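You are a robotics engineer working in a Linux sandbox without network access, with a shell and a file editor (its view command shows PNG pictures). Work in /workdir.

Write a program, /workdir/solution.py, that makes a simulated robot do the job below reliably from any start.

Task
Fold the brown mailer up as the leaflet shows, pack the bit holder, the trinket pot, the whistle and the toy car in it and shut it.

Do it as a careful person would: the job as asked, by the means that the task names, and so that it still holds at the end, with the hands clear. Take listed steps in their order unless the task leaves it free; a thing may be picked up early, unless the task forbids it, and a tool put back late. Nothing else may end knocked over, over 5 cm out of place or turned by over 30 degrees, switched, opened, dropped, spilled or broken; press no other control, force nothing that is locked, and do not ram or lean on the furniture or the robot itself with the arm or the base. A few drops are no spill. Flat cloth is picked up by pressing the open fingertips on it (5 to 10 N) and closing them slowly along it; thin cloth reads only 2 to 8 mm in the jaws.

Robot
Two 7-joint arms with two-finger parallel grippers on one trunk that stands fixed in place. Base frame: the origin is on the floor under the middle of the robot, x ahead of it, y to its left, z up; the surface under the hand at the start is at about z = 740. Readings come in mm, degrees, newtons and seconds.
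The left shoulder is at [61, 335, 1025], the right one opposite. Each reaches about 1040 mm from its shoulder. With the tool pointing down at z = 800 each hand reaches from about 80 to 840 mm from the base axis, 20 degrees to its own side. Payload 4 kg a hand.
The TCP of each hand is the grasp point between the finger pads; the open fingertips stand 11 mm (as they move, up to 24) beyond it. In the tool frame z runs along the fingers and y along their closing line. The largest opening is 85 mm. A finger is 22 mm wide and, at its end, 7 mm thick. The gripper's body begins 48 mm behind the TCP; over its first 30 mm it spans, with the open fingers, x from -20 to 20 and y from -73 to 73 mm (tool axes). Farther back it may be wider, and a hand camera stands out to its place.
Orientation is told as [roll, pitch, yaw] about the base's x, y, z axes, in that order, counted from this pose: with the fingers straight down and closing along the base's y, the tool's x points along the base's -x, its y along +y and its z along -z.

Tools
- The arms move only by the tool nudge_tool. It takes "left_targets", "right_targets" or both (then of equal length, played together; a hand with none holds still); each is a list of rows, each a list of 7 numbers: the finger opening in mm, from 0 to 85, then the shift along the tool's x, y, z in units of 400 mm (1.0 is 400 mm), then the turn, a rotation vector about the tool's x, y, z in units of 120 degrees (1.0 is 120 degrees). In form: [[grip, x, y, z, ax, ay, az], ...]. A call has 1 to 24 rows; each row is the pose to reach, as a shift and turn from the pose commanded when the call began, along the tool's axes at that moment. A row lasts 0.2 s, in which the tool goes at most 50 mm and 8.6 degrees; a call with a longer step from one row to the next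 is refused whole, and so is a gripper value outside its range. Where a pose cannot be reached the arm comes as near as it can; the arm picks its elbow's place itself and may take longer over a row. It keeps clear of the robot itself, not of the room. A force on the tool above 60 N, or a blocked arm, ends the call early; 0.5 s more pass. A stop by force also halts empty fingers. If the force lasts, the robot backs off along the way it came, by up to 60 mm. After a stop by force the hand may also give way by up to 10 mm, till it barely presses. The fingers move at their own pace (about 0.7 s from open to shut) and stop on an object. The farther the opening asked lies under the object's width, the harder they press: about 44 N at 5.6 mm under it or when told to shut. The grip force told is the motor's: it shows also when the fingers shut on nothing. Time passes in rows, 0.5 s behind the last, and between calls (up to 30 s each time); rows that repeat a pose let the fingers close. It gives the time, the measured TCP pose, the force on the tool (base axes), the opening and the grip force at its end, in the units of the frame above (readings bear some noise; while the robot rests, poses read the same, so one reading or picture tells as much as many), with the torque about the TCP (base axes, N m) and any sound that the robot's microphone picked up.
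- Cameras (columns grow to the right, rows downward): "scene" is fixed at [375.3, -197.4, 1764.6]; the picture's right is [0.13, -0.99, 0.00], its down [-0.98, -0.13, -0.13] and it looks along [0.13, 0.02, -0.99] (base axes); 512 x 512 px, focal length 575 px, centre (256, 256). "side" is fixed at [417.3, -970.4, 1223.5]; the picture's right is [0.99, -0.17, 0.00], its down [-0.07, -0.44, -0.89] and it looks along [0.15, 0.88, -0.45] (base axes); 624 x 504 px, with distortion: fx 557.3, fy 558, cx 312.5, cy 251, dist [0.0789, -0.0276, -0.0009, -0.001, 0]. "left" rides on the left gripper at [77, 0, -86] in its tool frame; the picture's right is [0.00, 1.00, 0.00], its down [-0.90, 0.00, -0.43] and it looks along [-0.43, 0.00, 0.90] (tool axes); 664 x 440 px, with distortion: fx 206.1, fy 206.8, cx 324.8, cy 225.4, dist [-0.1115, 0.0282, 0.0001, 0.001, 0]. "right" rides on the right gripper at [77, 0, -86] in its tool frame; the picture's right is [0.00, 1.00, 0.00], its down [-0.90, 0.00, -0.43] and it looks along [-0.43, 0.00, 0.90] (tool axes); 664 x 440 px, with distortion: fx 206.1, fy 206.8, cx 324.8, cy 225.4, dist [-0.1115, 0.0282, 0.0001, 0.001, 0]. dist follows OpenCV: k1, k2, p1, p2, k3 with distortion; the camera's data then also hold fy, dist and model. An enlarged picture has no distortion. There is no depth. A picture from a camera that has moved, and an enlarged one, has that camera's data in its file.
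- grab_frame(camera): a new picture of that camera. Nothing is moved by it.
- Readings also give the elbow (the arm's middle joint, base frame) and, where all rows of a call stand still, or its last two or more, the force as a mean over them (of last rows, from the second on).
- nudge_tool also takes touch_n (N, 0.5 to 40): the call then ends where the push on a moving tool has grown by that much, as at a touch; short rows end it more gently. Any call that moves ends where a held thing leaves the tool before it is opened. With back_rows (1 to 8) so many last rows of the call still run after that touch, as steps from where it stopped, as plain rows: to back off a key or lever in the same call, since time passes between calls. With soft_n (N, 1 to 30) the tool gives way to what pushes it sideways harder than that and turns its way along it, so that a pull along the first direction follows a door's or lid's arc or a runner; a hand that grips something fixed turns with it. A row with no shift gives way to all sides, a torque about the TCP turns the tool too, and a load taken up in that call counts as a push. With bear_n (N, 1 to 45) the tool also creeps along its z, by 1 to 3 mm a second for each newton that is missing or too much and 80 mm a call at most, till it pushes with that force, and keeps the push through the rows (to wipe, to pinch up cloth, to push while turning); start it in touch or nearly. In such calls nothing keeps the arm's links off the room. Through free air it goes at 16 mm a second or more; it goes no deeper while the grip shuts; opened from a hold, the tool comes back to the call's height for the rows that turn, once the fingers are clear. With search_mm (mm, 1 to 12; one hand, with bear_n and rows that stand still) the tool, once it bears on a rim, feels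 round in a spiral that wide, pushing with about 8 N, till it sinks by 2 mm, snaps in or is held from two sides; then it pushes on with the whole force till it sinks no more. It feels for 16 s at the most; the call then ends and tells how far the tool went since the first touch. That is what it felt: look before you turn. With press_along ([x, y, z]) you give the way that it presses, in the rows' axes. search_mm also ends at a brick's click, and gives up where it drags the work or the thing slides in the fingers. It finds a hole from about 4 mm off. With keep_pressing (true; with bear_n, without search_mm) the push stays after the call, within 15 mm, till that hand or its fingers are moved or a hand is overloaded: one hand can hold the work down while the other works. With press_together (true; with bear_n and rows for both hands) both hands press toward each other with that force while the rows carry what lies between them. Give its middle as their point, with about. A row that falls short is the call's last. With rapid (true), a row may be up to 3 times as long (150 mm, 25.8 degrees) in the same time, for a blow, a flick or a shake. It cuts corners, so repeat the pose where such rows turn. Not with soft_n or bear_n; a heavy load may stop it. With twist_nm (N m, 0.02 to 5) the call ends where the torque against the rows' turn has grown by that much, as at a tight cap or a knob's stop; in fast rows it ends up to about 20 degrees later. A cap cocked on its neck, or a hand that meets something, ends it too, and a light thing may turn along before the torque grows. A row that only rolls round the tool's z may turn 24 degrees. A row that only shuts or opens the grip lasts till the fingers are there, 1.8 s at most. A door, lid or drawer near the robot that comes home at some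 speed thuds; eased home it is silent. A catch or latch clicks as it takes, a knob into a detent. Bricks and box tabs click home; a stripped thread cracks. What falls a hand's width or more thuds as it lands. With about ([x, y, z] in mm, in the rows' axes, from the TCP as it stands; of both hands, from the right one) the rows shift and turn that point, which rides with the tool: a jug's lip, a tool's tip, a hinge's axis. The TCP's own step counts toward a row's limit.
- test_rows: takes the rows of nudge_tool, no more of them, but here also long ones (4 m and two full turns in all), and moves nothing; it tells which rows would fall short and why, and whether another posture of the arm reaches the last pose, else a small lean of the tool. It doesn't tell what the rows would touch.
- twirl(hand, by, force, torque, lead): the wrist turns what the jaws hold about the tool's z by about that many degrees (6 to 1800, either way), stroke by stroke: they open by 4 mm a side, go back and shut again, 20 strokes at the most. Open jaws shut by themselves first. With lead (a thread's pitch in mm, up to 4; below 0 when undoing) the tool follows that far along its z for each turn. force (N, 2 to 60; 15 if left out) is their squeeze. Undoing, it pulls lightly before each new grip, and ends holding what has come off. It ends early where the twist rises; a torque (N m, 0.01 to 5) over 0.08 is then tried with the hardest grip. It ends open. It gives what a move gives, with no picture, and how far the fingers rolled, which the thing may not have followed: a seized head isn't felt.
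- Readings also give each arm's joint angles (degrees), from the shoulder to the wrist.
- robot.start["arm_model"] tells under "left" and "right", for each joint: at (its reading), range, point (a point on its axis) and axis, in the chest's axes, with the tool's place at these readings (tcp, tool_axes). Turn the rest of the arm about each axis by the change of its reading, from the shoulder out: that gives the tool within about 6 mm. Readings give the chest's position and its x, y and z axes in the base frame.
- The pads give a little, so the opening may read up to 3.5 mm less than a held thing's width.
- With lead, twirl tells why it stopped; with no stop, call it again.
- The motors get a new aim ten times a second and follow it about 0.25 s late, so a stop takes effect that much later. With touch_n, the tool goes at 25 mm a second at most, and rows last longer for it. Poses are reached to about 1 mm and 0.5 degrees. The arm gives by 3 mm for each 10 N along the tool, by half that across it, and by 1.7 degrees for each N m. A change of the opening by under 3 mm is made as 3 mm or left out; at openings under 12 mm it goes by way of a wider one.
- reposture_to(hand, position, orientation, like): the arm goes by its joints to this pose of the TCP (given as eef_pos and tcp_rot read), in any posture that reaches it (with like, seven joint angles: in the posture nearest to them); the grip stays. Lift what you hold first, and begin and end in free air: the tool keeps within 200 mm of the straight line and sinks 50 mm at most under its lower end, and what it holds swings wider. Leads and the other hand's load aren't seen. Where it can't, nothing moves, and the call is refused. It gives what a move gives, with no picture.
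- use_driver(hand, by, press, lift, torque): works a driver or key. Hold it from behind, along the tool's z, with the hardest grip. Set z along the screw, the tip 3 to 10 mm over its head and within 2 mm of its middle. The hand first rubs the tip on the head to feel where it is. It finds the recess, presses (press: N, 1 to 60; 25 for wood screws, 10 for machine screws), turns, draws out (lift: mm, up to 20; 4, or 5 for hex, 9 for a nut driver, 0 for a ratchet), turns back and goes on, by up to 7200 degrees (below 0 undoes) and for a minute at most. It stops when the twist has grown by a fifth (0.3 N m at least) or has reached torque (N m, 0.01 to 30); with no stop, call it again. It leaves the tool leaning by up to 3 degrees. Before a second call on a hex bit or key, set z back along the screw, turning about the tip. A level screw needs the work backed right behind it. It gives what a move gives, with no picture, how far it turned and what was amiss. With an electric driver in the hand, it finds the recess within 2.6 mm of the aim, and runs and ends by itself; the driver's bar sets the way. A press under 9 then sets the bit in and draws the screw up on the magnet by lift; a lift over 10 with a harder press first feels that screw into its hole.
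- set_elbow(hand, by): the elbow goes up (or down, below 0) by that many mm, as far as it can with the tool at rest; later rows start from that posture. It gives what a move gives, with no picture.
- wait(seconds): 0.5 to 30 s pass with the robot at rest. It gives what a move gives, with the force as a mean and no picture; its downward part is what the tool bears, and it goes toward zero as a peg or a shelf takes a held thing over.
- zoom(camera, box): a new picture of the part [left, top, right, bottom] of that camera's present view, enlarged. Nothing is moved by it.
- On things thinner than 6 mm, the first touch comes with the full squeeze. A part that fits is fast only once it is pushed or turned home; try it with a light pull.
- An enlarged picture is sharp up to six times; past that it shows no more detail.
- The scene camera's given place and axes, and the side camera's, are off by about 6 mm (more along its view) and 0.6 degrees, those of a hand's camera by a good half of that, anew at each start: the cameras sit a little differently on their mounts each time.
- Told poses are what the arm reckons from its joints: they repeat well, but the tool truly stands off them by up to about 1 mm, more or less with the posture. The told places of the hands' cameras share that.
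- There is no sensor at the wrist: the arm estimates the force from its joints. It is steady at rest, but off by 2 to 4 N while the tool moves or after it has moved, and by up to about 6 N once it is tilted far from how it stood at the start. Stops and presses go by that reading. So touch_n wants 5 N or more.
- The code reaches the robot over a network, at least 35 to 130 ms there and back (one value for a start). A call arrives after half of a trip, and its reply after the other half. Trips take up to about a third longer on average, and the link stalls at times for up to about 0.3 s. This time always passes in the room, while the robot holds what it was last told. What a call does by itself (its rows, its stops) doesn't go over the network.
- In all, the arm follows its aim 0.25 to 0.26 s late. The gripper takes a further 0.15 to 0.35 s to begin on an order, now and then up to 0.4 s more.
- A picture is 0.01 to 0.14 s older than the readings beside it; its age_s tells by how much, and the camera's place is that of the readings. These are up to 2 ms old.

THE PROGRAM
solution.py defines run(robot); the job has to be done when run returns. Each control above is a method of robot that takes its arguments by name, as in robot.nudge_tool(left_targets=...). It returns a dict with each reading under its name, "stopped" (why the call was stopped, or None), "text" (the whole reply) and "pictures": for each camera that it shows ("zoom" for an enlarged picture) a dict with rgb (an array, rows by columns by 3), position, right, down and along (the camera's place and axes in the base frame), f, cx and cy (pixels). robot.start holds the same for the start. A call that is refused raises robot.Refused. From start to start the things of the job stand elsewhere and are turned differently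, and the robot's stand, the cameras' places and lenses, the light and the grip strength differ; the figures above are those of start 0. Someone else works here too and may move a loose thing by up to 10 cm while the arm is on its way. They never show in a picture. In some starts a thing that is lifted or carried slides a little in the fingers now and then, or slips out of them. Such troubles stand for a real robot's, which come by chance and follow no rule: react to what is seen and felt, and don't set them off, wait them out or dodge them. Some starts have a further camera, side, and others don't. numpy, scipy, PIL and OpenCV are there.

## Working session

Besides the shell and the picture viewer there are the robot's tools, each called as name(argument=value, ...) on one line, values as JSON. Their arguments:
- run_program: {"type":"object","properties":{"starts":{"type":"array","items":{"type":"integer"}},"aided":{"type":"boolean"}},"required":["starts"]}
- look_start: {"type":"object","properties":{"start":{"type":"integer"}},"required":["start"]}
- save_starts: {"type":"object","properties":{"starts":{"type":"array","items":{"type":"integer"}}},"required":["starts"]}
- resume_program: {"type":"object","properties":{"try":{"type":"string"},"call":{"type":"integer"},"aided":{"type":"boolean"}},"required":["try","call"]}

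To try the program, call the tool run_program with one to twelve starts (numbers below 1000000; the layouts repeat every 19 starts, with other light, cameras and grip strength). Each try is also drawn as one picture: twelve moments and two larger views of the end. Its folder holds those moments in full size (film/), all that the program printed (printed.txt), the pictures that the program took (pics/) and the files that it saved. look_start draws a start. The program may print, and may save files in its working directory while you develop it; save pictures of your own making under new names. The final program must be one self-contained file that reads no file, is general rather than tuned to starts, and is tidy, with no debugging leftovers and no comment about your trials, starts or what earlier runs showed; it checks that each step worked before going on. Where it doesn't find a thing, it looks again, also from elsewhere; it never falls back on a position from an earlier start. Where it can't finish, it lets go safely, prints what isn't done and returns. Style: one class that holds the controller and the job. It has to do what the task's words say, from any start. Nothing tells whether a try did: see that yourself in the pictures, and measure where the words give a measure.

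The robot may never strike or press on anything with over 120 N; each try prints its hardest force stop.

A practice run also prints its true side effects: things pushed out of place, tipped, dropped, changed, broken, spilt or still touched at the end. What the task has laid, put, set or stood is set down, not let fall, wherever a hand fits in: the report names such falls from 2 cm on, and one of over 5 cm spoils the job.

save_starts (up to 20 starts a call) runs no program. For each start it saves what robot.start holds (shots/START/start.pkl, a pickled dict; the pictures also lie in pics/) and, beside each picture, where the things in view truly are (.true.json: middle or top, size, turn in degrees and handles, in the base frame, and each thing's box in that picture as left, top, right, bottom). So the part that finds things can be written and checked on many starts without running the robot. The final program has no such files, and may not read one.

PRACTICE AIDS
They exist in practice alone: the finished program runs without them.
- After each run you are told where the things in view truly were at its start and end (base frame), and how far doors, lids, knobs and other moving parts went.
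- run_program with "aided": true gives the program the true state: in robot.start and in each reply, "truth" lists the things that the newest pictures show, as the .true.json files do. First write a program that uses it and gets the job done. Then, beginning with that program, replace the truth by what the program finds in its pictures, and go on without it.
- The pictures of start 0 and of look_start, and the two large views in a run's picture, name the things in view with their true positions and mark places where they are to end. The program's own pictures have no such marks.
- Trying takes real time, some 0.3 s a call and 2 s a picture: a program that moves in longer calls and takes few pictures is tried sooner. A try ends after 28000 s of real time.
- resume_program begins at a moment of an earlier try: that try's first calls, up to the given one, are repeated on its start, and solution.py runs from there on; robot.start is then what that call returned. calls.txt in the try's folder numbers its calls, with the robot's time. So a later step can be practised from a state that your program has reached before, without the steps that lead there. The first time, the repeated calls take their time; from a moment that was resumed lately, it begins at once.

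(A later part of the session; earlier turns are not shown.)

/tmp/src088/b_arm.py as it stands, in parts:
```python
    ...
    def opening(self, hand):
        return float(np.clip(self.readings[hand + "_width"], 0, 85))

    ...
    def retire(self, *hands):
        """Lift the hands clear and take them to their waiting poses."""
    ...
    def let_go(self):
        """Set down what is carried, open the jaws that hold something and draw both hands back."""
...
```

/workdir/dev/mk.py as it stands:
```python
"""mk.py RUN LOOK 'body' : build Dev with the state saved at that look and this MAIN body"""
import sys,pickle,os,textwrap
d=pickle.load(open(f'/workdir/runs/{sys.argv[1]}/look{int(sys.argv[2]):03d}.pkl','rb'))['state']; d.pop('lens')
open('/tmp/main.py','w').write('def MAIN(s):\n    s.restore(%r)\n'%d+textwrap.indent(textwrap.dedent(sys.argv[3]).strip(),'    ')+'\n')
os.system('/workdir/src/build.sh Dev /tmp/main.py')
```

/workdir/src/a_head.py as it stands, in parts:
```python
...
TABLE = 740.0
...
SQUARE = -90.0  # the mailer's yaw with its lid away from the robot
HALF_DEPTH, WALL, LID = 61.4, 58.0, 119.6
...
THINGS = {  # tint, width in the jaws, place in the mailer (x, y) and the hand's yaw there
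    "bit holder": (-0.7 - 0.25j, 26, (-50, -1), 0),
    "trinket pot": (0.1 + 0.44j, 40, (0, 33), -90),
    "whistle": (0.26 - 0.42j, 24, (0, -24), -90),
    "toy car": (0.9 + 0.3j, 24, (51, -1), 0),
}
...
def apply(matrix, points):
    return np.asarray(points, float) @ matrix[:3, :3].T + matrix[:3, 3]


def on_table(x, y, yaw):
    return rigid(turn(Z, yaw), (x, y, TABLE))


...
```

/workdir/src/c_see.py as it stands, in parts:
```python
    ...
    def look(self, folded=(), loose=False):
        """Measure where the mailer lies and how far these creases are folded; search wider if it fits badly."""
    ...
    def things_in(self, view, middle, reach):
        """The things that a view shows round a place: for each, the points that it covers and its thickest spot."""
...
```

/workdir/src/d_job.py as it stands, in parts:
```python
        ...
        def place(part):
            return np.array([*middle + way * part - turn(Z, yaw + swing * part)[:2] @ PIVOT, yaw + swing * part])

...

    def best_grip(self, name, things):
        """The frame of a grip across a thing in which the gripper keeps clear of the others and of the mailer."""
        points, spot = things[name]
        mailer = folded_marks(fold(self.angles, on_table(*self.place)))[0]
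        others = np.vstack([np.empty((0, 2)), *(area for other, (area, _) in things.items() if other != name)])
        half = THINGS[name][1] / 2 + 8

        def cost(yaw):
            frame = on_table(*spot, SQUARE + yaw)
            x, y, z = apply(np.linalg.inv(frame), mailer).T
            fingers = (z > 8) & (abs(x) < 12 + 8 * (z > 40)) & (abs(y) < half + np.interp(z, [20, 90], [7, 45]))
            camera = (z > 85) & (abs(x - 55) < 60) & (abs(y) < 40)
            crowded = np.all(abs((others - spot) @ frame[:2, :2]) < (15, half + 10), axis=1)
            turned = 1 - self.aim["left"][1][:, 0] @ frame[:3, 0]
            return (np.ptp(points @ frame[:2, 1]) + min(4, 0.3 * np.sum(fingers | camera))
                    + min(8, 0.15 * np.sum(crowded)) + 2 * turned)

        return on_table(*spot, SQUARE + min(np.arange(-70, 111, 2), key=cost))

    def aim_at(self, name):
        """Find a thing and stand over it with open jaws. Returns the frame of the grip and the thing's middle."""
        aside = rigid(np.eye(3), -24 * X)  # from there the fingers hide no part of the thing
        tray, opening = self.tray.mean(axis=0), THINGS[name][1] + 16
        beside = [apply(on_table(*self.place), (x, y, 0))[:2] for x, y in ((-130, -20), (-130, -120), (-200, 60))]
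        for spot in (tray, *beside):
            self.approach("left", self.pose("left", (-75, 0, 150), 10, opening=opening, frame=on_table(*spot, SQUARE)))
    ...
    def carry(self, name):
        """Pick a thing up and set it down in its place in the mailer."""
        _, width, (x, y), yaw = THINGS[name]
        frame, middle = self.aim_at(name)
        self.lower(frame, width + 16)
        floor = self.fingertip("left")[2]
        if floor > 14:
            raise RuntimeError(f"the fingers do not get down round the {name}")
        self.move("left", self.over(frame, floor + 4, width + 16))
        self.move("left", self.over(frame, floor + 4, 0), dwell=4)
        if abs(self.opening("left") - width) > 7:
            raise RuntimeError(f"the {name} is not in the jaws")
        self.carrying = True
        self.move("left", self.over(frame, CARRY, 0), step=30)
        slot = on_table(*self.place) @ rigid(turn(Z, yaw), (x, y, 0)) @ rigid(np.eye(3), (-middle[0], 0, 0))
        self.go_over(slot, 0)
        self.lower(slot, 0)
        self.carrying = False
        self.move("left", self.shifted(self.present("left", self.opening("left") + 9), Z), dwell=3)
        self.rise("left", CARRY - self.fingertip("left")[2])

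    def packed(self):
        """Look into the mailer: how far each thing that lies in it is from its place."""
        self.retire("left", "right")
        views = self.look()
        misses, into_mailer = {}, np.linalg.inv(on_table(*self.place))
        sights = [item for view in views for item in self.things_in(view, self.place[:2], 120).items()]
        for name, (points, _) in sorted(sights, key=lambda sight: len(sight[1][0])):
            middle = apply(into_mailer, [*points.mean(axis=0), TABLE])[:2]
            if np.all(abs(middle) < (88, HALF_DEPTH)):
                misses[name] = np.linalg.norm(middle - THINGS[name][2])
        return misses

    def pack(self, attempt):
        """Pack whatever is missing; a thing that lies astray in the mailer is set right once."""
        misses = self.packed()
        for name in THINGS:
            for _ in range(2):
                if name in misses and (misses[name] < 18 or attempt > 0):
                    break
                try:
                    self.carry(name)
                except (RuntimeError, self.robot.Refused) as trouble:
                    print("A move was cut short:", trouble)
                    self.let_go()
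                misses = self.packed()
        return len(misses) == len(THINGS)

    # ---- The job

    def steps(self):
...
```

```bash
cd /workdir; cp /tmp/final088.py solution.py; sed 's/ #.*//' runs/089_start94/log.txt | awk '/^\[5[0-9]\]/{p=1} /^\[13[0-9]\]/{p=0} p' | grep -v 'things .*{}' | cut -c1-190
```

```text
[50] 766 carry L(-281.4,44.0,91.0|0,1,-1|46) 
[51] 770 go_over L(-99.8,-10.5,90.6|1,-0,-0|46) 
[52] 772 go2 L(-100.2,-10.4,93.5|1,0,-0|60) 
[53] 774 go2 L(-100.3,-10.4,88.4|1,0,-0|0) 
LETGO RuntimeError: test drop of trinket pot
[54] 775 let_go L(-100.1,-10.1,158.7|1,-0,-1|0) 
[55] 778 retire L(-200.7,-15.1,165.0|1,-0,-1|0) 
  look 11 q [0.61] [515.8, -124.0, -92.9] err [1.0, -0.2, 0.1] {} 0.8s
  things 11 {'BH': (1445, [517.0, -79.0], [-1.0, -4.0])}
  things 11 {'BH': (1698, [517.0, -75.0], [-1.0, -1.0])}
  packed {'BH': 1}
[58] 781 aim_at L(-370.8,15.3,149.4|2,-0,-2|56) 
  things 12 {'TP': (1798, [494.0, 29.0], [-2.0, -5.0]), 'whistle': (575, [524.0, 178.0], [1.0, -7.0]), 'TC': (1271, [636.0, 180.0], [-1.0, -0.0])}
[60] 783 go_over L(-175.3,-27.7,87.4|0,0,-1|56) 
  things 13 {'BH': (1267, [518.0, -72.0], [0.0, 2.0]), 'TP': (1169, [497.0, 37.0], [1.0, 3.0])}
[62] 787 aim_at L(-159.4,-51.0,87.7|-0,1,-1|56) 
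  things 14 {'BH': (802, [517.0, -75.0], [-1.0, -1.0]), 'TP': (1024, [493.0, 32.0], [-3.0, -1.0])}
[64] 788 aim_at L(-152.0,-54.4,88.3|-0,-0,-1|56) 
  things 15 {'BH': (964, [517.0, -77.0], [-1.0, -3.0]), 'TP': (1015, [493.0, 33.0], [-3.0, -1.0])}
[66] 789 aim_at L(-155.5,-31.4,88.0|1,-1,-1|56) 
[67] 790 lower L(-155.7,-29.9,41.8|1,0,1|56) 
[68] 792 lower L(-155.6,-30.1,15.2|-0,-0,0|56) box=(516,-124,-93,0) stopped in row 8 (left hand): the force on the tool changed by as much as was asked; the commanded pose now lies on the ro
LETGO RuntimeError: the fingers do not get down round the trinket pot
[69] 794 let_go L(-155.1,-30.5,85.7|1,0,-2|56) 
[70] 795 retire L(-154.7,-30.0,145.1|2,1,-1|56) 
[71] 798 retire L(-200.5,-15.6,164.3|2,-0,-0|0) 
  look 16 q [0.63] [516.0, -124.1, -93.0] err [0.1, -0.0, -0.0] {} 0.9s
  things 16 {'BH': (1437, [517.0, -78.0], [-1.0, -4.0])}
  things 16 {'BH': (1707, [517.0, -76.0], [-1.0, -1.0])}
  packed {'BH': 1}
[74] 800 aim_at L(-371.6,14.5,151.4|1,-1,-1|40) 
  things 17 {'TP': (1791, [494.0, 29.0], [-2.0, -5.0]), 'whistle': (561, [524.0, 178.0], [1.0, -7.0]), 'TC': (1275, [636.0, 180.0], [-0.0, -0.0])}
[76] 802 go_over L(-327.0,-5.6,87.5|0,-0,0|40) 
  things 18 {'whistle': (717, [525.0, 179.0], [2.0, -6.0]), 'TC': (1456, [636.0, 180.0], [-0.0, -2.0])}
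[78] 803 aim_at L(-301.7,-7.4,87.9|-0,0,-1|40) 
[79] 805 lower L(-303.5,-7.6,41.3|-0,0,1|40) 
[80] 807 lower L(-303.4,-6.4,4.3|0,-0,2|40)  stopped in row 10 (left hand): the force on the tool changed by as much as was asked; the commanded pose now lies on the row's line, as far 
[81] 808 carry L(-302.0,-7.6,7.8|1,-0,0|40) 
[82] 810 carry L(-302.4,-7.4,7.8|1,-1,0|24) 
[83] 811 carry L(-303.6,-7.4,88.0|0,-0,-1|24) 
[84] 815 go_over L(-54.6,25.7,87.8|1,0,-0|24) LW=92 box=(518,-159,-101,0)
[85] 816 go2 L(-54.9,25.3,93.2|1,1,-0|60) LW=91 box=(518,-160,-101,0)
[86] 819 go2 L(-54.9,25.3,88.2|1,1,0|0) 
LETGO RuntimeError: test drop of whistle
[87] 820 let_go L(-55.1,25.0,158.3|1,0,-2|0) 
[88] 823 retire L(-200.3,-13.9,165.3|2,0,-0|0) 
  look 19 q [0.2, 0.66] [516.8, -160.7, -101.5] err [1.0, -1.1, -0.5] {} 2.8s
  things 19 {'BH': (1256, [525.0, -118.0], [-1.0, -9.0]), 'whistle': (1256, [555.0, -137.0], [-5.0, 1.0])}
  things 19 {'BH': (1694, [526.0, -110.0], [-0.0, -1.0]), 'whistle': (1163, [553.0, -138.0], [-6.0, 0.0])}
  packed {'whistle': 69, 'BH': 2}
[93] 828 aim_at L(-404.6,-49.1,151.3|1,1,-1|40) 
  things 20 {'TP': (1757, [494.0, 30.0], [-2.0, -4.0]), 'TC': (1271, [636.0, 180.0], [-0.0, -0.0])}
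[95] 830 aim_at L(-203.2,-34.9,150.1|0,1,-1|40) 
  things 21 {'BH': (1476, [526.0, -114.0], [0.0, -4.0]), 'TP': (982, [495.0, 35.0], [-1.0, 1.0]), 'whistle': (1212, [555.0, -138.0], [-5.0, 1.0])}
[97] 833 go_over L(-50.0,45.4,87.9|0,-0,-0|40) lid=-35 box=(533,-183,-113,0)
  things 22 {'BH': (1489, [551.0, -134.0], [0.0, -0.0]), 'whistle': (959, [572.0, -171.0], [-4.0, 1.0])}
[99] 834 aim_at L(-20.7,70.9,88.6|-1,-0,-0|40) 
  things 23 {'BH': (1545, [551.0, -134.0], [-0.0, 0.0]), 'whistle': (952, [571.0, -171.0], [-5.0, 2.0])}
[101] 836 aim_at L(-1.1,55.4,87.7|1,1,0|40) 
[102] 837 lower L(-1.7,54.8,42.2|2,-0,-1|40) lid=-34 box=(535,-184,-114,0)
[103] 839 lower L(-1.8,55.8,26.0|-0,0,0|40) back=89 lid=-41 box=(537,-185,-114,3) stopped in row 6 (left hand): the force on the tool changed by as much as was asked; the commanded pose now 
LETGO RuntimeError: the fingers do not get down round the whistle
[104] 840 let_go L(-1.7,54.7,95.2|0,0,-0|40) lid=-39 box=(537,-185,-114,0)
[105] 842 retire L(-2.2,54.0,135.4|0,0,0|40)  left hand out of reach, approached as far as the arm can: row 2 (row 2: joint 4 at its end (1 is at the shoulder); short by 10.0 mm and 0.0 
LETGO RuntimeError: a pose is out of reach
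[106] 843 let_go L(-2.7,52.8,147.3|0,0,-0|40)  left hand out of reach, approached as far as the arm can: row 1 (row 1: joint 4 at its end (1 is at the shoulder); short by 12.0 mm and 0.0 
[107] 846 retire L(-200.3,-15.5,164.9|2,-1,0|0) 
[108] 847 reposture L(-200.5,-15.6,164.8|2,-1,-0|0) 
[109] 848 retire R(200.2,-15.3,165.1|-1,1,2|0) 
  look 24 q [0.66] [535.4, -185.8, -113.5] err [1.3, -1.2, 0.5] {} 1.5s
[112] 851 retire L(-200.4,-14.6,164.4|1,0,-1|0) 
[113] 852 retire R(199.8,-15.1,165.4|-0,2,2|0) 
  look 25 q [0.61] [536.5, -185.9, -113.8] err [1.0, -0.1, 0.2] {} 0.8s
  things 25 {'BH': (1363, [553.0, -141.0], [-2.0, -5.0]), 'whistle': (1148, [578.0, -172.0], [-4.0, 2.0])}
  things 25 {'BH': (1717, [555.0, -138.0], [0.0, -1.0]), 'whistle': (1176, [577.0, -172.0], [-5.0, 1.0])}
  packed {'whistle': 68, 'BH': 3}
[116] 855 aim_at L(-399.9,-162.7,150.1|2,1,-1|56) 
  things 26 {'TP': (1769, [494.0, 29.0], [-2.0, -5.0]), 'TC': (1262, [636.0, 179.0], [-0.0, -1.0])}
[118] 858 go_over L(-196.7,-109.5,88.3|1,0,-1|56) 
  things 27 {'TP': (1007, [498.0, 35.0], [2.0, 1.0])}
[120] 863 aim_at L(-175.9,-146.2,87.9|1,1,0|56) 
  things 28 {'TP': (1027, [493.0, 32.0], [-3.0, -2.0])}
[122] 864 aim_at L(-171.4,-149.7,87.2|0,1,0|56) 
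  things 29 {'TP': (999, [494.0, 33.0], [-3.0, -1.0])}
[124] 865 aim_at L(-182.9,-127.8,88.2|1,0,-0|56) 
[125] 866 lower L(-184.0,-128.0,41.9|0,0,1|56) 
[126] 869 lower L(-182.7,-127.7,0.1|1,-2,8|57) 
[127] 870 carry L(-183.1,-126.9,4.7|1,0,-0|56) 
[128] 871 carry L(-183.1,-126.9,4.8|1,-0,-1|18) 
LETGO RuntimeError: the trinket pot is not in the jaws
[129] 874 let_go L(-183.1,-126.9,6.2|1,0,-1|38) 
```

View /workdir/runs/089_start94/film.png

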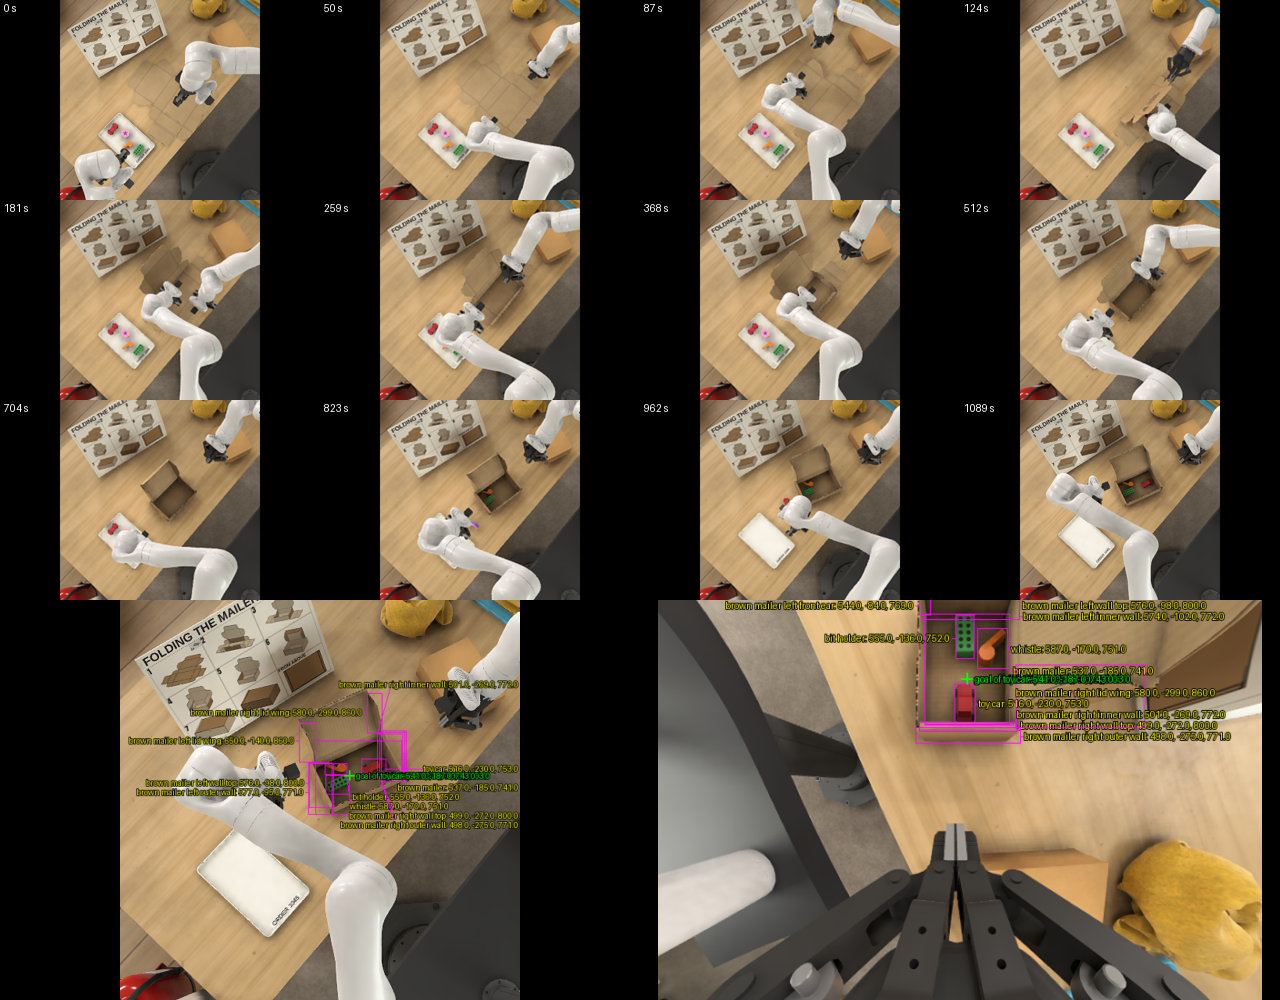

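```bash
cd /workdir; python - <<'E'
def sub(path, pairs):
    s = open(path).read()
    for a, b in pairs:
        assert s.count(a) == 1, a
        s = s.replace(a, b)
    open(path, 'w').write(s)
sub('src/d_job.py', [
('''        half = THINGS[name][1] / 2 + 8

        def cost(yaw):
            frame = on_table(*spot, SQUARE + yaw)
            x, y, z = apply(np.linalg.inv(frame), mailer).T
            fingers = (z > 8) & (abs(x) < 12 + 8 * (z > 40)) & (abs(y) < half + np.interp(z, [20, 90], [7, 45]))
            camera = (z > 85) & (abs(x - 55) < 60) & (abs(y) < 40)
            crowded = np.all(abs((others - spot) @ frame[:2, :2]) < (15, half + 10), axis=1)
            turned = 1 - self.aim["left"][1][:, 0] @ frame[:3, 0]
            return (np.ptp(points @ frame[:2, 1]) + min(4, 0.3 * np.sum(fingers | camera))
                    + min(8, 0.15 * np.sum(crowded)) + 2 * turned)

        return on_table(*spot, SQUARE + min(np.arange(-70, 111, 2), key=cost))
''','''        half = THINGS[name][1] / 2 + 8

        def clashes(frame):
            x, y, z = apply(np.linalg.inv(frame), mailer).T
            fingers = (z > 8) & (abs(x) < 12 + 8 * (z > 40)) & (abs(y) < half + np.interp(z, [20, 90], [7, 45]))
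            camera = (z > 85) & (abs(x - 55) < 60) & (abs(y) < 40)
            return np.sum(fingers | camera)

        def cost(frame):
            crowded = np.all(abs((others - spot) @ frame[:2, :2]) < (15, half + 10), axis=1)
            turned = 1 - self.aim["left"][1][:, 0] @ frame[:3, 0]
            return (np.ptp(points @ frame[:2, 1]) + min(4, 0.3 * clashes(frame)) + min(8, 0.15 * np.sum(crowded))
                    + 2 * turned)

        within = self.in_mailer(spot)
        frame = min((on_table(*spot, SQUARE + yaw) for yaw in np.arange(-70, 111, 2) - 50 * within), key=cost)
        if within and clashes(frame) > 2:
            raise RuntimeError(f"there is no room to grip the {name} where it lies in the mailer")
        return frame
'''),
('''    def best_grip(self, name, things):
''','''    def in_mailer(self, spot):
        return np.all(abs((spot - self.place[:2]) @ on_table(*self.place)[:2, :2]) < (88, HALF_DEPTH))

    def best_grip(self, name, things):
'''),
('''        if abs(self.opening("left") - width) > 7:
''','''        if not 12 < self.opening("left") < width + 8:
'''),
('''        """Look into the mailer: how far each thing that lies in it is from its place."""
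        self.retire("left", "right")
        views = self.look()
        misses, into_mailer = {}, np.linalg.inv(on_table(*self.place))
        sights = [item for view in views for item in self.things_in(view, self.place[:2], 120).items()]
        for name, (points, _) in sorted(sights, key=lambda sight: len(sight[1][0])):
            middle = apply(into_mailer, [*points.mean(axis=0), TABLE])[:2]
            if np.all(abs(middle) < (88, HALF_DEPTH)):
                misses[name] = np.linalg.norm(middle - THINGS[name][2])
        return misses

    def pack(self, attempt):
        """Pack whatever is missing; a thing that lies astray in the mailer is set right once."""
        misses = self.packed()
        for name in THINGS:
            for _ in range(2):
                if name in misses and (misses[name] < 18 or attempt > 0):
                    break
                try:
                    self.carry(name)
                except (RuntimeError, self.robot.Refused) as trouble:
                    print("A move was cut short:", trouble)
                    self.let_go()
                misses = self.packed()
        return len(misses) == len(THINGS)
''','''        """Look into the mailer: how far each thing that lies in it is from its place."""
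        self.retire("left", "right")
        views = self.look()
        sights = [item for view in views for item in self.things_in(view, self.place[:2], 120).items()]
        misses = {}
        for name, (points, _) in sorted(sights, key=lambda sight: len(sight[1][0])):
            middle, slot = points.mean(axis=0), apply(on_table(*self.place), (*THINGS[name][2], 0))[:2]
            if self.in_mailer(middle):
                misses[name] = np.linalg.norm(middle - slot)
        return misses

    def pack(self, _):
        """Pack whatever is missing. A thing that has slipped, or lies astray in the mailer, is taken up again."""
        misses = self.packed()
        for name in [name for name in THINGS if name not in misses]:
            for _ in range(2):
                set_down = False
                try:
                    self.carry(name)
                    set_down = True
                except (RuntimeError, self.robot.Refused) as trouble:
                    print("A move was cut short:", trouble)
                    self.let_go()
                misses = self.packed()
                if set_down and misses.get(name, np.inf) < 18:
                    break
        return len(misses) == len(THINGS)
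'''),
])
E
sed -i 's/f = frame.copy(); f\[:3, 3\] = apply(on_table(\*s.place), (x, y, 0)); go(f, 0)/f = frame.copy(); f[:3, 3] = apply(on_table(*s.place), (x, y, 0)); go(f, 0)/' dev/drop.txt
python dev/mk.py 087_start94 57 "$(sed 's/PLAN/{"bit holder": [(-55,-5)], "trinket pot": [(-100,-10)], "whistle": [(-10,-20)], "toy car": [(-220,-20)]}/' dev/drop.txt)"; sed 's/ #.*//' runs/089_start94/log.txt | awk '/^\[17[5-9]\]|^\[18[0-2]\]/' | cut -c1-170
```

```text
[176] 940 aim_at L(-180.5,-4.7,87.4|0,1,-0|40) 
[177] 941 lower L(-179.6,-3.3,42.8|0,1,2|40) 
[178] 944 lower L(-178.3,-3.0,0.4|1,-0,5|40) 
[179] 945 carry L(-179.5,-2.7,5.4|0,1,-2|40) 
[180] 946 carry L(-179.6,-2.8,5.9|0,1,-2|29) 
[181] 948 carry L(-180.7,-3.1,89.6|1,1,-0|0)  stopped in row 3 (left hand): the held thing left the tool; the commanded pose is now the measured one
[182] 949 let_go L(-180.0,-3.7,159.3|0,1,0|0) 
```

resume_program(try="087_start94", call=401, aided=true)

```text
start 94: the program ran to its end; ended at 1017 s after 246 calls; force stops 0; side effects: order car on the floor; order car was dropped, not set down; order holder was dropped, not set down; bit holder was let fall 7 cm into its place; picture: runs/090_start94/film.png
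truly, at the start (base frame, mm): brown mailer middle [466.0, -143.0, 741.0], turned -84.0 degrees; bit holder middle [477.0, 171.0, 753.0], turned -88.0 degrees; brown mailer inside top [470.0, -143.0, 743.0], turned -84.0 degrees; trinket pot middle [576.0, 155.0, 753.0], turned -81.0 degrees; whistle middle [526.0, 192.0, 752.0], turned -96.0 degrees; toy car middle [636.0, 179.0, 754.0], turned -85.0 degrees; order tray middle [551.0, 175.0, 746.0], turned -91.0 degrees; brown mailer front wall middle [376.0, -153.0, 741.0], turned to 0.0 degrees (shut 90.0, open 0.0); brown mailer left outer wall middle [452.0, -17.0, 741.0], turned to 0.0 degrees (shut 90.0, open 0.0); brown mailer back wall middle [556.0, -134.0, 741.0], turned to -0.0 degrees (shut 90.0, open 0.0); brown mailer left front ear middle [364.0, -32.0, 741.0], turned to -0.0 degrees (shut 90.0, open 0.0); brown mailer left wall top middle [448.0, 15.0, 741.0], turned to 0.0 degrees (shut 90.0, open 0.0); brown mailer left back ear middle [541.0, -12.0, 741.0], turned to 0.0 degrees (shut 90.0, open 0.0); brown mailer left inner wall middle [445.0, 47.0, 741.0], turned to 0.0 degrees (shut 90.0, open 0.0); brown mailer right outer wall middle [479.0, -270.0, 741.0], turned to 0.0 degrees (shut 90.0, open 0.0); brown mailer right front ear middle [390.0, -275.0, 741.0], turned to -0.0 degrees (shut 90.0, open 0.0)
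truly, at the end (base frame, mm): brown mailer middle [533.0, -44.0, 741.0], turned -78.0 degrees; bit holder middle [522.0, 8.0, 752.0], turned -79.0 degrees; brown mailer inside top [537.0, -43.0, 743.0], turned -78.0 degrees; trinket pot middle [568.0, -38.0, 752.0], turned -139.0 degrees; whistle middle [550.0, -112.0, 751.0], turned 13.0 degrees; toy car middle [404.0, 67.0, 14.0], turned -9.0 degrees; brown mailer left lid wing middle [591.0, 57.0, 863.0], turned to 90.7 degrees (shut 90.0, open 0.0); brown mailer right lid wing middle [626.0, -113.0, 863.0], turned to 90.0 degrees (shut 90.0, open 0.0); brown mailer left wall top middle [513.0, 49.0, 800.0], turned to 83.4 degrees (shut 90.0, open 0.0); brown mailer right wall top middle [552.0, -137.0, 800.0], turned to 83.1 degrees (shut 90.0, open 0.0); brown mailer left outer wall middle [513.0, 53.0, 771.0], turned to 89.6 degrees (shut 90.0, open 0.0); brown mailer right outer wall middle [553.0, -140.0, 771.0], turned to 89.6 degrees (shut 90.0, open 0.0); brown mailer left inner wall middle [514.0, 46.0, 772.0], turned to 95.8 degrees (shut 90.0, open 0.0); brown mailer left front ear middle [480.0, 43.0, 769.0], turned to 89.6 degrees (shut 90.0, open 0.0); brown mailer right inner wall middle [551.0, -133.0, 772.0], turned to 96.1 degrees (shut 90.0, open 0.0); brown mailer right front ear middle [519.0, -144.0, 769.0], turned to 89.6 degrees (shut 90.0, open 0.0)
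truly, parts that move: brown mailer front wall turns from 90 (shut) to 0 (open) degrees: 0 at the start, 0 to 91.3 on the way, 91 at the end; brown mailer left outer wall turns from 90 (shut) to 0 (open) degrees: 0 at the start, 0 to 89.6 on the way, 89.6 at the end; brown mailer back wall turns from 90 (shut) to 0 (open) degrees: -0 at the start, -0 to 89.9 on the way, 89.9 at the end; brown mailer left front ear turns from 90 (shut) to 0 (open) degrees: -0 at the start, -0 to 89.6 on the way, 89.6 at the end; brown mailer left wall top turns from 90 (shut) to 0 (open) degrees: 0 at the start, 0 to 83.4 on the way, 83.4 at the end; brown mailer left back ear turns from 90 (shut) to 0 (open) degrees: 0 at the start, 0 to 89.5 on the way, 89.5 at the end; brown mailer left inner wall turns from 90 (shut) to 0 (open) degrees: 0 at the start, 0 to 95.9 on the way, 95.8 at the end; brown mailer right outer wall turns from 90 (shut) to 0 (open) degrees: 0 at the start, 0 to 89.6 on the way, 89.6 at the end
A move was cut short: test drop of bit holder
  (call 15 )
A move was cut short: test drop of trinket pot
  (call 55 )
A move was cut short: the trinket pot is not in the jaws
  (call 69 )
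A move was cut short: test drop of whistle
  (call 87 )
A move was cut short: test drop of toy car
  (call 129 )
A move was cut short: stopped in row 3 (left hand): the held thing left the tool; the commanded pose is now the measured one
  (call 143 )
FAILED packing the four things calls 0 147
A move was cut short: the toy car is nowhere to be seen
  (call 176 )
A move was cut short: the toy car is nowhere to be seen
  (call 188 )
FAILED packing the four things calls 147 192
A move was cut short: the toy car is nowhere to be seen
  (call 202 )
A move was cut short: the toy car is nowhere to be seen
  (call 214 )
FAILED packing the four things calls 192 218
A move was cut short: the toy car is nowhere to be seen
  (call 228 )
A move was cut short: the toy car is nowhere to be seen
  (call 240 )
FAILED packing the four things calls 218 244
Not done: packing the four things; shutting the lid
elbow 26 at 177 calls 244
```

```bash
cd /workdir; cp /tmp/final088.py solution.py; sed 's/ #.*//' runs/090_start94/log.txt | awk '/^\[15\]/{p=1} /^\[3[6-9]\]/{p=0} /^\[8[7-9]\]/{p=1} /^\[14[6-9]\]/{p=0} p' | grep -v 'things .*{}' | sed 's/stopped in row.*asked.*/TOUCH/' | cut -c1-150
```

```text
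[15] 719 go2 L(-54.4,-4.2,87.9|-1,-0,-1|0) 
LETGO RuntimeError: test drop of bit holder
[16] 720 let_go L(-54.7,-4.4,159.2|0,1,-1|0) 
[17] 722 retire L(-199.8,-15.5,164.4|0,0,-1|0) 
  look 4 q [0.61] [516.0, -123.6, -93.0] err [0.6, 0.0, -0.0] {} 1.0s
  things 4 {'BH': (1302, [514.0, -76.0], [0.0, -6.0])}
  things 4 {'BH': (1731, [514.0, -71.0], [-0.0, -1.0])}
  packed {'BH': 5}
[20] 725 aim_at L(-372.1,15.0,150.2|-0,-1,-1|42) 
  things 5 {'TP': (1573, [576.0, 153.0], [0.0, -2.0]), 'whistle': (629, [525.0, 178.0], [1.0, -7.0]), 'TC': (1289, [636.0, 179.0], [-0.0, -1.0])}
[22] 726 aim_at L(-204.4,-24.0,150.7|-0,0,-0|42) 
  things 6 {'BH': (1401, [513.0, -75.0], [-1.0, -5.0])}
[24] 729 go_over L(-71.5,-5.1,87.6|-1,-0,-0|42) 
  things 7 {'BH': (1526, [514.0, -70.0], [0.0, -1.0])}
[26] 730 aim_at L(-77.2,-4.6,89.5|1,1,0|42) 
  things 8 {'BH': (1522, [514.0, -70.0], [0.0, -0.0])}
[28] 731 aim_at L(-54.3,-4.8,87.0|-0,-0,-0|42) 
[29] 732 lower L(-53.5,-3.2,42.2|1,0,1|42) 
[30] 735 lower L(-52.8,-3.4,3.2|1,-1,0|42)  TOUCH
[31] 736 carry L(-54.3,-4.3,6.9|0,0,-1|42) 
[32] 738 carry L(-54.2,-4.2,7.4|1,-0,-2|26) 
[33] 739 carry L(-54.2,-5.4,88.6|0,0,-2|26) 
[34] 742 go_over L(-49.7,-1.8,87.7|-0,0,-1|26) 
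[35] 743 lower L(-49.8,-0.7,42.5|0,-0,0|26) 
[87] 820 go2 L(-10.7,-19.9,88.1|0,0,-1|0) 
LETGO RuntimeError: test drop of whistle
[88] 822 let_go L(-10.3,-19.9,156.9|1,-0,0|0) 
[89] 825 retire L(-199.8,-15.1,165.6|1,-0,-1|0) 
  look 18 q [0.64] [516.1, -123.8, -93.1] err [0.8, 0.1, -0.1] {} 0.8s
  things 18 {'BH': (1458, [518.0, -78.0], [-0.0, -3.0]), 'whistle': (1057, [492.0, -103.0], [-6.0, -3.0])}
  things 18 {'BH': (1502, [518.0, -71.0], [-0.0, 4.0]), 'whistle': (1358, [497.0, -105.0], [-3.0, -5.0])}
  packed {'whistle': 19, 'BH': 3}
[92] 828 aim_at L(-371.4,15.2,151.3|1,-0,-1|40) 
  things 19 {'TP': (1679, [512.0, 76.0], [-0.0, 2.0]), 'TC': (1279, [636.0, 182.0], [-1.0, -1.0])}
[94] 830 aim_at L(-203.8,-24.3,151.1|1,-0,-1|40) 
  things 20 {'BH': (1499, [518.0, -77.0], [-0.0, -2.0]), 'TP': (1578, [511.0, 74.0], [-1.0, -0.0]), 'whistle': (1075, [492.0, -102.0], [-6.0, -3.0])}
[96] 835 go_over L(-31.8,-45.8,88.1|0,0,-1|40) 
  things 21 {'BH': (1527, [518.0, -75.0], [-0.0, 1.0]), 'whistle': (952, [492.0, -103.0], [-5.0, -3.0])}
[98] 840 aim_at L(-19.6,-1.7,88.6|1,0,1|40) 
  things 22 {'BH': (1624, [519.0, -75.0], [1.0, 1.0]), 'whistle': (925, [493.0, -102.0], [-3.0, -3.0])}
[100] 841 aim_at L(-19.9,-24.7,88.3|1,0,1|40) 
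[101] 842 lower L(-20.8,-23.7,42.0|2,0,0|40) 
[102] 845 lower L(-20.5,-24.0,3.2|0,0,2|40)  TOUCH
[103] 846 carry L(-20.6,-24.1,6.6|1,0,-1|40) 
[104] 847 carry L(-20.7,-24.2,6.5|1,1,-1|24) 
[105] 849 carry L(-19.7,-25.1,87.6|2,1,-1|24) 
[106] 853 go_over L(0.8,-36.3,87.2|-0,1,-1|24) lid=-33 box=(527,-38,-81,0)
[107] 854 lower L(7.0,-30.2,77.3|-5,-6,48|12) front=91 box=(532,-41,-79,7)
[108] 855 lower L(7.9,-29.2,76.6|-1,0,2|0) box=(533,-44,-78,0) TOUCH
[109] 856 carry L(8.0,-29.6,77.5|1,0,0|10) 
[110] 857 carry L(7.2,-29.7,87.9|1,1,-0|10) 
[111] 858 retire L(7.7,-29.1,145.6|2,1,-1|10) 
[112] 861 retire L(-199.9,-15.5,165.3|2,-0,-1|0) 
  look 23 q [0.1, 0.71] [531.3, -44.8, -78.2] err [0.4, -1.8, -0.2] {} 2.3s
  things 23 {'BH': (1484, [522.0, 6.0], [-0.0, -2.0]), 'whistle': (1443, [556.0, -115.0], [2.0, -4.0])}
  things 23 {'BH': (1229, [524.0, -5.0], [2.0, -13.0])}
  packed {'BH': 3, 'whistle': 80}
[117] 865 aim_at L(-281.1,78.3,149.6|1,-0,-1|40) 
  things 24 {'BH': (350, [522.0, 6.0], [0.0, -2.0]), 'TP': (1622, [503.0, 111.0], [0.0, 0.0]), 'TC': (1265, [637.0, 195.0], [0.0, -1.0])}
[119] 868 go_over L(-236.8,158.6,89.1|1,-1,-1|40) 
  things 25 {'TP': (705, [520.0, 112.0], [16.0, 2.0]), 'TC': (1188, [637.0, 193.0], [0.0, -2.0])}
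[121] 869 aim_at L(-212.1,152.7,87.8|0,-1,-1|40) 
[122] 870 lower L(-210.9,152.5,41.4|1,-0,0|40) 
[123] 873 lower L(-210.9,153.0,6.1|1,-1,1|40)  TOUCH
[124] 874 carry L(-212.1,151.6,9.6|1,-1,-1|40) 
[125] 875 carry L(-211.4,152.2,10.1|1,-1,-1|23) 
[126] 877 carry L(-211.5,152.4,86.8|0,0,-1|23) 
[127] 880 go_over L(-219.8,-20.3,86.9|1,1,-1|23) 
[128] 882 go2 L(-220.0,-20.6,92.8|0,1,-1|60) 
[129] 884 go2 L(-220.0,-20.6,87.7|0,1,-1|0) 
LETGO RuntimeError: test drop of toy car
[130] 885 let_go L(-219.9,-20.2,158.2|0,0,-2|0) 
[131] 887 retire R(200.7,-15.9,166.4|-0,-0,-0|0) 
  look 26 q [0.64] [533.8, -44.3, -78.1] err [0.4, 0.7, -0.1] {} 1.3s
  things 26 {'BH': (1405, [522.0, 5.0], [0.0, -3.0])}
  things 26 {'BH': (1697, [522.0, 6.0], [0.0, -2.0]), 'whistle': (439, [563.0, -105.0], [12.0, 6.0])}
  packed {'whistle': 77, 'BH': 2}
[134] 890 aim_at L(-280.0,74.9,149.5|0,-1,-1|40) 
  things 27 {'BH': (384, [522.0, 6.0], [-0.0, -2.0]), 'TP': (1624, [503.0, 110.0], [-0.0, 0.0]), 'TC': (1328, [437.0, 168.0], [-3.0, -1.0])}
[136] 894 go_over L(-232.3,-74.8,88.2|1,1,-0|40) 
  things 28 {'TP': (1476, [503.0, 111.0], [-0.0, 1.0]), 'TC': (1257, [439.0, 169.0], [-1.0, -0.0])}
[138] 895 aim_at L(-229.2,-48.9,87.5|0,-1,-0|40) 
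[139] 896 lower L(-228.0,-48.9,41.9|1,0,0|40) 
[140] 898 lower L(-227.9,-49.2,12.0|1,-0,3|40)  TOUCH
[141] 899 carry L(-228.2,-47.8,15.9|1,0,0|40) 
[142] 902 carry L(-228.0,-48.0,16.5|0,0,0|23) 
[143] 903 carry L(-229.3,-47.9,88.6|1,1,-0|0)  stopped in row 3 (left hand): the held thing left the tool; the commanded pose is now the measured one
LETGO RuntimeError: stopped in row 3 (left hand): the held thing left the tool; the commanded pose is now the measured one
[144] 904 let_go L(-229.9,-48.1,158.9|-1,-0,-1|0)  heard: thud
[145] 907 retire L(-199.3,-14.3,165.1|0,-1,-0|0) 
  look 29 q [0.59] [533.7, -44.3, -78.4] err [0.5, 0.6, -0.4] {} 1.1s
  things 29 {'BH': (1355, [523.0, 3.0], [1.0, -5.0]), 'whistle': (1632, [554.0, -115.0], [2.0, -3.0])}
  things 29 {'BH': (1717, [522.0, 6.0], [-0.0, -1.0]), 'whistle': (442, [563.0, -105.0], [12.0, 6.0])}
  packed {'whistle': 78, 'BH': 2}
FAILED packing the four things
  look 30 q [0.6] [533.7, -44.5, -78.4] err [0.6, 0.6, -0.4] {} 1.0s
  things 30 {'BH': (1366, [523.0, 2.0], [1.0, -5.0]), 'whistle': (1621, [554.0, -115.0], [2.0, -3.0])}
  things 30 {'BH': (1718, [522.0, 6.0], [-0.0, -1.0]), 'whistle': (430, [563.0, -105.0], [13.0, 6.0])}
  packed {'whistle': 78, 'BH': 2}
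[150] 911 aim_at L(-282.0,73.4,148.8|1,0,-1|56) 
  things 31 {'BH': (278, [523.0, 7.0], [0.0, -1.0]), 'TP': (1621, [503.0, 110.0], [0.0, 0.0])}
[152] 913 go_over L(-181.5,6.7,88.3|0,1,-1|56) 
  things 32 {'BH': (809, [520.0, 19.0], [-2.0, 10.0]), 'TP': (1497, [503.0, 109.0], [-0.0, -1.0])}
[154] 914 aim_at L(-156.5,0.4,88.0|-0,0,-1|56) 
[155] 916 lower L(-157.2,0.9,42.2|1,0,0|56) 
[156] 919 lower L(-156.2,2.2,0.2|0,1,7|57) 
[157] 920 carry L(-156.5,1.1,4.4|1,1,-1|56) 
[158] 921 carry L(-156.5,1.5,7.2|-0,0,2|44) 
[159] 922 carry L(-156.5,0.8,90.6|-0,0,-1|44) 
[160] 926 go_over L(-0.3,33.4,90.5|-0,-1,-1|44) 
[161] 927 lower L(0.8,33.5,44.2|2,0,-0|44) 
[162] 930 lower L(0.5,33.7,10.3|1,1,1|44)  TOUCH
[163] 931 carry L(0.7,33.7,12.7|1,1,0|53) 
[164] 932 carry L(0.7,32.7,88.3|1,1,-1|53) 
[165] 933 retire L(0.4,32.9,144.6|1,-1,-0|53) 
[166] 936 retire L(-199.6,-14.5,165.2|2,-1,-1|0) 
  look 33 q [0.61] [533.7, -44.5, -78.3] err [0.7, 0.6, -0.3] {} 1.1s
  things 33 {'BH': (1349, [523.0, 2.0], [1.0, -6.0]), 'TP': (1754, [567.0, -40.0], [-1.0, -1.0]), 'whistle': (1626, [554.0, -115.0], [1.0, -3.0])}
  things 33 {'BH': (1697, [522.0, 6.0], [-0.0, -1.0]), 'TP': (1777, [567.0, -39.0], [-1.0, -1.0]), 'whistle': (431, [563.0, -105.0], [13.0, 6.0])}
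  packed {'whistle': 78, 'BH': 3, 'TP': 2}
[169] 939 aim_at L(-281.4,75.9,150.1|2,-0,-0|40) 
  things 34 {'BH': (357, [522.0, 6.0], [-0.0, -2.0])}
[171] 941 aim_at L(-203.1,-4.7,149.3|0,1,0|40) 
  things 35 {'BH': (1412, [522.0, 4.0], [0.0, -4.0]), 'TP': (1790, [567.0, -39.0], [-1.0, -1.0])}
[173] 943 aim_at L(-204.7,-104.4,149.9|1,2,-1|40) 
  things 36 {'BH': (1561, [522.0, 3.0], [0.0, -4.0]), 'TP': (1977, [566.0, -38.0], [-2.0, -0.0]), 'whistle': (722, [556.0, -103.0], [6.0, 8.0])}
[175] 946 aim_at L(-272.4,74.3,149.4|-0,1,-1|40) 
  things 37 {'BH': (648, [522.0, 2.0], [0.0, -6.0])}
LETGO RuntimeError: the toy car is nowhere to be seen
[177] 948 let_go L(-284.5,77.4,217.1|1,0,-0|40) 
[178] 949 retire L(-200.0,-14.6,165.5|-1,0,-0|0) 
  look 38 q [0.6] [533.6, -44.3, -78.5] err [0.4, 0.6, -0.5] {} 1.0s
  things 38 {'BH': (1368, [523.0, 2.0], [1.0, -5.0]), 'TP': (1756, [567.0, -40.0], [-1.0, -2.0]), 'whistle': (1628, [554.0, -115.0], [1.0, -4.0])}
  things 38 {'BH': (1707, [522.0, 7.0], [-0.0, -1.0]), 'TP': (1784, [567.0, -39.0], [-1.0, -1.0]), 'whistle': (425, [563.0, -105.0], [13.0, 6.0])}
  packed {'whistle': 78, 'BH': 2, 'TP': 2}
[181] 952 aim_at L(-280.4,74.2,150.5|1,-0,-0|40) 
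  things 39 {'BH': (410, [522.0, 5.0], [-0.0, -3.0])}
[183] 954 aim_at L(-204.0,-5.0,150.2|1,0,-0|40) 
  things 40 {'BH': (1413, [523.0, 4.0], [1.0, -4.0]), 'TP': (1780, [567.0, -39.0], [-1.0, -1.0])}
[185] 956 aim_at L(-204.0,-105.7,149.6|1,0,-0|40) 
  things 41 {'BH': (1569, [523.0, 3.0], [1.0, -4.0]), 'TP': (1957, [567.0, -39.0], [-1.0, -1.0]), 'whistle': (749, [557.0, -103.0], [6.0, 8.0])}
[187] 959 aim_at L(-271.6,75.2,150.8|-0,-0,-1|40) 
  things 42 {'BH': (653, [522.0, 3.0], [0.0, -5.0])}
LETGO RuntimeError: the toy car is nowhere to be seen
[189] 961 let_go L(-283.9,78.0,218.4|0,-0,-1|40) 
[190] 962 retire L(-200.1,-14.7,164.7|1,1,-0|0) 
  look 43 q [0.59] [533.7, -44.5, -78.4] err [0.6, 0.6, -0.4] {} 0.8s
  things 43 {'BH': (1358, [523.0, 2.0], [1.0, -5.0]), 'TP': (1765, [567.0, -39.0], [-1.0, -1.0]), 'whistle': (1635, [554.0, -115.0], [1.0, -3.0])}
  things 43 {'BH': (1699, [522.0, 7.0], [-0.0, -1.0]), 'TP': (1776, [567.0, -39.0], [-1.0, -1.0]), 'whistle': (439, [563.0, -105.0], [13.0, 6.0])}
  packed {'whistle': 78, 'BH': 3, 'TP': 2}
FAILED packing the four things
  look 44 q [0.59] [533.8, -44.4, -78.3] err [0.6, 0.7, -0.3] {} 1.2s
  things 44 {'BH': (1347, [523.0, 2.0], [1.0, -5.0]), 'TP': (1767, [567.0, -39.0], [-1.0, -1.0]), 'whistle': (1624, [554.0, -115.0], [2.0, -3.0])}
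  things 44 {'BH': (1704, [522.0, 7.0], [-0.0, -1.0]), 'TP': (1761, [567.0, -39.0], [-1.0, -2.0]), 'whistle': (431, [563.0, -105.0], [13.0, 6.0])}
  packed {'whistle': 78, 'BH': 3, 'TP': 2}
[195] 966 aim_at L(-281.1,74.6,149.7|2,0,-1|40) 
  things 45 {'BH': (378, [522.0, 6.0], [0.0, -2.0])}
[197] 968 aim_at L(-203.5,-5.2,150.4|1,1,0|40) 
  things 46 {'BH': (1415, [522.0, 4.0], [0.0, -4.0]), 'TP': (1798, [566.0, -39.0], [-2.0, -1.0])}
[199] 969 aim_at L(-204.1,-104.9,149.9|2,1,0|40) 
  things 47 {'BH': (1568, [523.0, 3.0], [1.0, -4.0]), 'TP': (1969, [567.0, -39.0], [-1.0, -1.0]), 'whistle': (790, [557.0, -104.0], [6.0, 7.0])}
[201] 971 aim_at L(-272.4,76.2,149.2|-0,0,-0|40) 
  things 48 {'BH': (607, [522.0, 3.0], [0.0, -5.0])}
LETGO RuntimeError: the toy car is nowhere to be seen
[203] 973 let_go L(-284.8,78.7,219.6|1,-0,-0|40) 
[204] 974 retire L(-199.5,-15.9,164.1|1,0,0|0) 
  look 49 q [0.6] [533.8, -44.6, -78.4] err [0.7, 0.6, -0.4] {} 1.0s
  things 49 {'BH': (1355, [523.0, 2.0], [1.0, -5.0]), 'TP': (1759, [567.0, -39.0], [-1.0, -1.0]), 'whistle': (1631, [554.0, -114.0], [1.0, -3.0])}
  things 49 {'BH': (1698, [522.0, 7.0], [-0.0, -1.0]), 'TP': (1779, [567.0, -39.0], [-1.0, -1.0]), 'whistle': (432, [563.0, -105.0], [13.0, 6.0])}
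  packed {'whistle': 77, 'BH': 3, 'TP': 2}
[207] 977 aim_at L(-281.2,74.5,151.2|1,-0,-1|40) 
  things 50 {'BH': (434, [522.0, 5.0], [-0.0, -3.0])}
[209] 980 aim_at L(-204.0,-4.6,148.8|0,0,-0|40) 
  things 51 {'BH': (1414, [522.0, 4.0], [0.0, -4.0]), 'TP': (1791, [567.0, -39.0], [-1.0, -1.0])}
[211] 981 aim_at L(-203.6,-105.0,150.4|1,1,-0|40) 
  things 52 {'BH': (1585, [522.0, 3.0], [0.0, -4.0]), 'TP': (1966, [567.0, -38.0], [-2.0, -0.0]), 'whistle': (627, [556.0, -102.0], [8.0, 9.0])}
[213] 984 aim_at L(-272.9,74.6,149.0|1,-1,-1|40) 
  things 53 {'BH': (653, [522.0, 2.0], [0.0, -6.0])}
LETGO RuntimeError: the toy car is nowhere to be seen
[215] 986 let_go L(-284.9,78.1,217.7|2,-1,-0|40) 
[216] 988 retire L(-200.8,-14.8,164.5|2,-1,0|0) 
  look 54 q [0.61] [533.7, -44.4, -78.2] err [0.6, 0.6, -0.2] {} 0.8s
  things 54 {'BH': (1354, [523.0, 3.0], [1.0, -5.0]), 'TP': (1801, [567.0, -39.0], [-1.0, -1.0]), 'whistle': (1633, [554.0, -115.0], [1.0, -3.0])}
  things 54 {'BH': (1710, [522.0, 7.0], [-0.0, -1.0]), 'TP': (1770, [567.0, -39.0], [-1.0, -1.0]), 'whistle': (441, [563.0, -105.0], [13.0, 6.0])}
  packed {'whistle': 77, 'BH': 3, 'TP': 1}
FAILED packing the four things
  look 55 q [0.61] [533.6, -44.1, -78.6] err [0.3, 0.5, -0.6] {} 1.0s
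  things 55 {'BH': (1359, [523.0, 3.0], [1.0, -5.0]), 'TP': (1769, [567.0, -39.0], [-1.0, -1.0]), 'whistle': (1633, [554.0, -115.0], [1.0, -3.0])}
  things 55 {'BH': (1705, [522.0, 6.0], [-0.0, -1.0]), 'TP': (1753, [567.0, -40.0], [-1.0, -2.0]), 'whistle': (428, [563.0, -105.0], [12.0, 6.0])}
  packed {'whistle': 78, 'BH': 2, 'TP': 2}
[221] 993 aim_at L(-280.4,72.2,150.5|1,1,-1|40) 
  things 56 {'BH': (416, [522.0, 5.0], [-0.0, -3.0])}
[223] 995 aim_at L(-203.9,-4.2,149.8|1,-1,-1|40) 
  things 57 {'BH': (1409, [522.0, 4.0], [0.0, -4.0]), 'TP': (1769, [567.0, -39.0], [-1.0, -1.0])}
[225] 996 aim_at L(-203.7,-105.8,150.1|1,-0,0|40) 
  things 58 {'BH': (1574, [522.0, 3.0], [0.0, -4.0]), 'TP': (1964, [567.0, -39.0], [-2.0, -1.0]), 'whistle': (697, [557.0, -103.0], [7.0, 8.0])}
[227] 999 aim_at L(-273.4,74.9,150.3|0,0,-0|40) 
  things 59 {'BH': (592, [522.0, 3.0], [0.0, -4.0])}
LETGO RuntimeError: the toy car is nowhere to be seen
[229] 1001 let_go L(-284.6,78.1,218.2|1,-1,-0|40) 
[230] 1003 retire L(-200.2,-15.9,165.7|1,1,0|0) 
  look 60 q [0.6] [533.7, -44.5, -78.3] err [0.6, 0.6, -0.3] {} 1.1s
  things 60 {'BH': (1371, [523.0, 2.0], [1.0, -6.0]), 'TP': (1765, [567.0, -39.0], [-1.0, -1.0]), 'whistle': (1620, [555.0, -115.0], [2.0, -3.0])}
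  things 60 {'BH': (1695, [522.0, 7.0], [-0.0, -1.0]), 'TP': (1773, [567.0, -39.0], [-1.0, -1.0]), 'whistle': (429, [563.0, -105.0], [12.0, 6.0])}
  packed {'whistle': 78, 'BH': 3, 'TP': 2}
[233] 1006 aim_at L(-280.6,74.7,151.3|1,-0,-0|40) 
  things 61 {'BH': (412, [522.0, 5.0], [-0.0, -3.0])}
[235] 1008 aim_at L(-203.7,-4.2,149.2|0,1,-0|40) 
  things 62 {'BH': (1406, [522.0, 4.0], [0.0, -4.0]), 'TP': (1771, [567.0, -39.0], [-1.0, -1.0])}
[237] 1010 aim_at L(-203.9,-104.0,149.8|0,-0,-1|40) 
  things 63 {'BH': (1562, [522.0, 3.0], [1.0, -4.0]), 'TP': (1960, [567.0, -39.0], [-2.0, -1.0]), 'whistle': (706, [557.0, -103.0], [7.0, 8.0])}
[239] 1013 aim_at L(-272.7,74.7,149.6|1,-0,1|40) 
  things 64 {'BH': (625, [522.0, 3.0], [0.0, -5.0])}
LETGO RuntimeError: the toy car is nowhere to be seen
[241] 1015 let_go L(-285.2,77.7,217.5|1,-0,-1|40) 
[242] 1017 retire L(-199.7,-14.2,165.5|1,-0,-1|0) 
  look 65 q [0.59] [533.8, -44.5, -78.3] err [0.7, 0.7, -0.3] {} 1.1s
  things 65 {'BH': (1354, [523.0, 3.0], [1.0, -5.0]), 'TP': (1760, [567.0, -39.0], [-1.0, -1.0]), 'whistle': (1630, [554.0, -115.0], [1.0, -3.0])}
  things 65 {'BH': (1701, [522.0, 7.0], [-0.0, -1.0]), 'TP': (1769, [567.0, -39.0], [-1.0, -1.0]), 'whistle': (431, [563.0, -105.0], [12.0, 6.0])}
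  packed {'whistle': 77, 'BH': 3, 'TP': 2}
FAILED packing the four things
```

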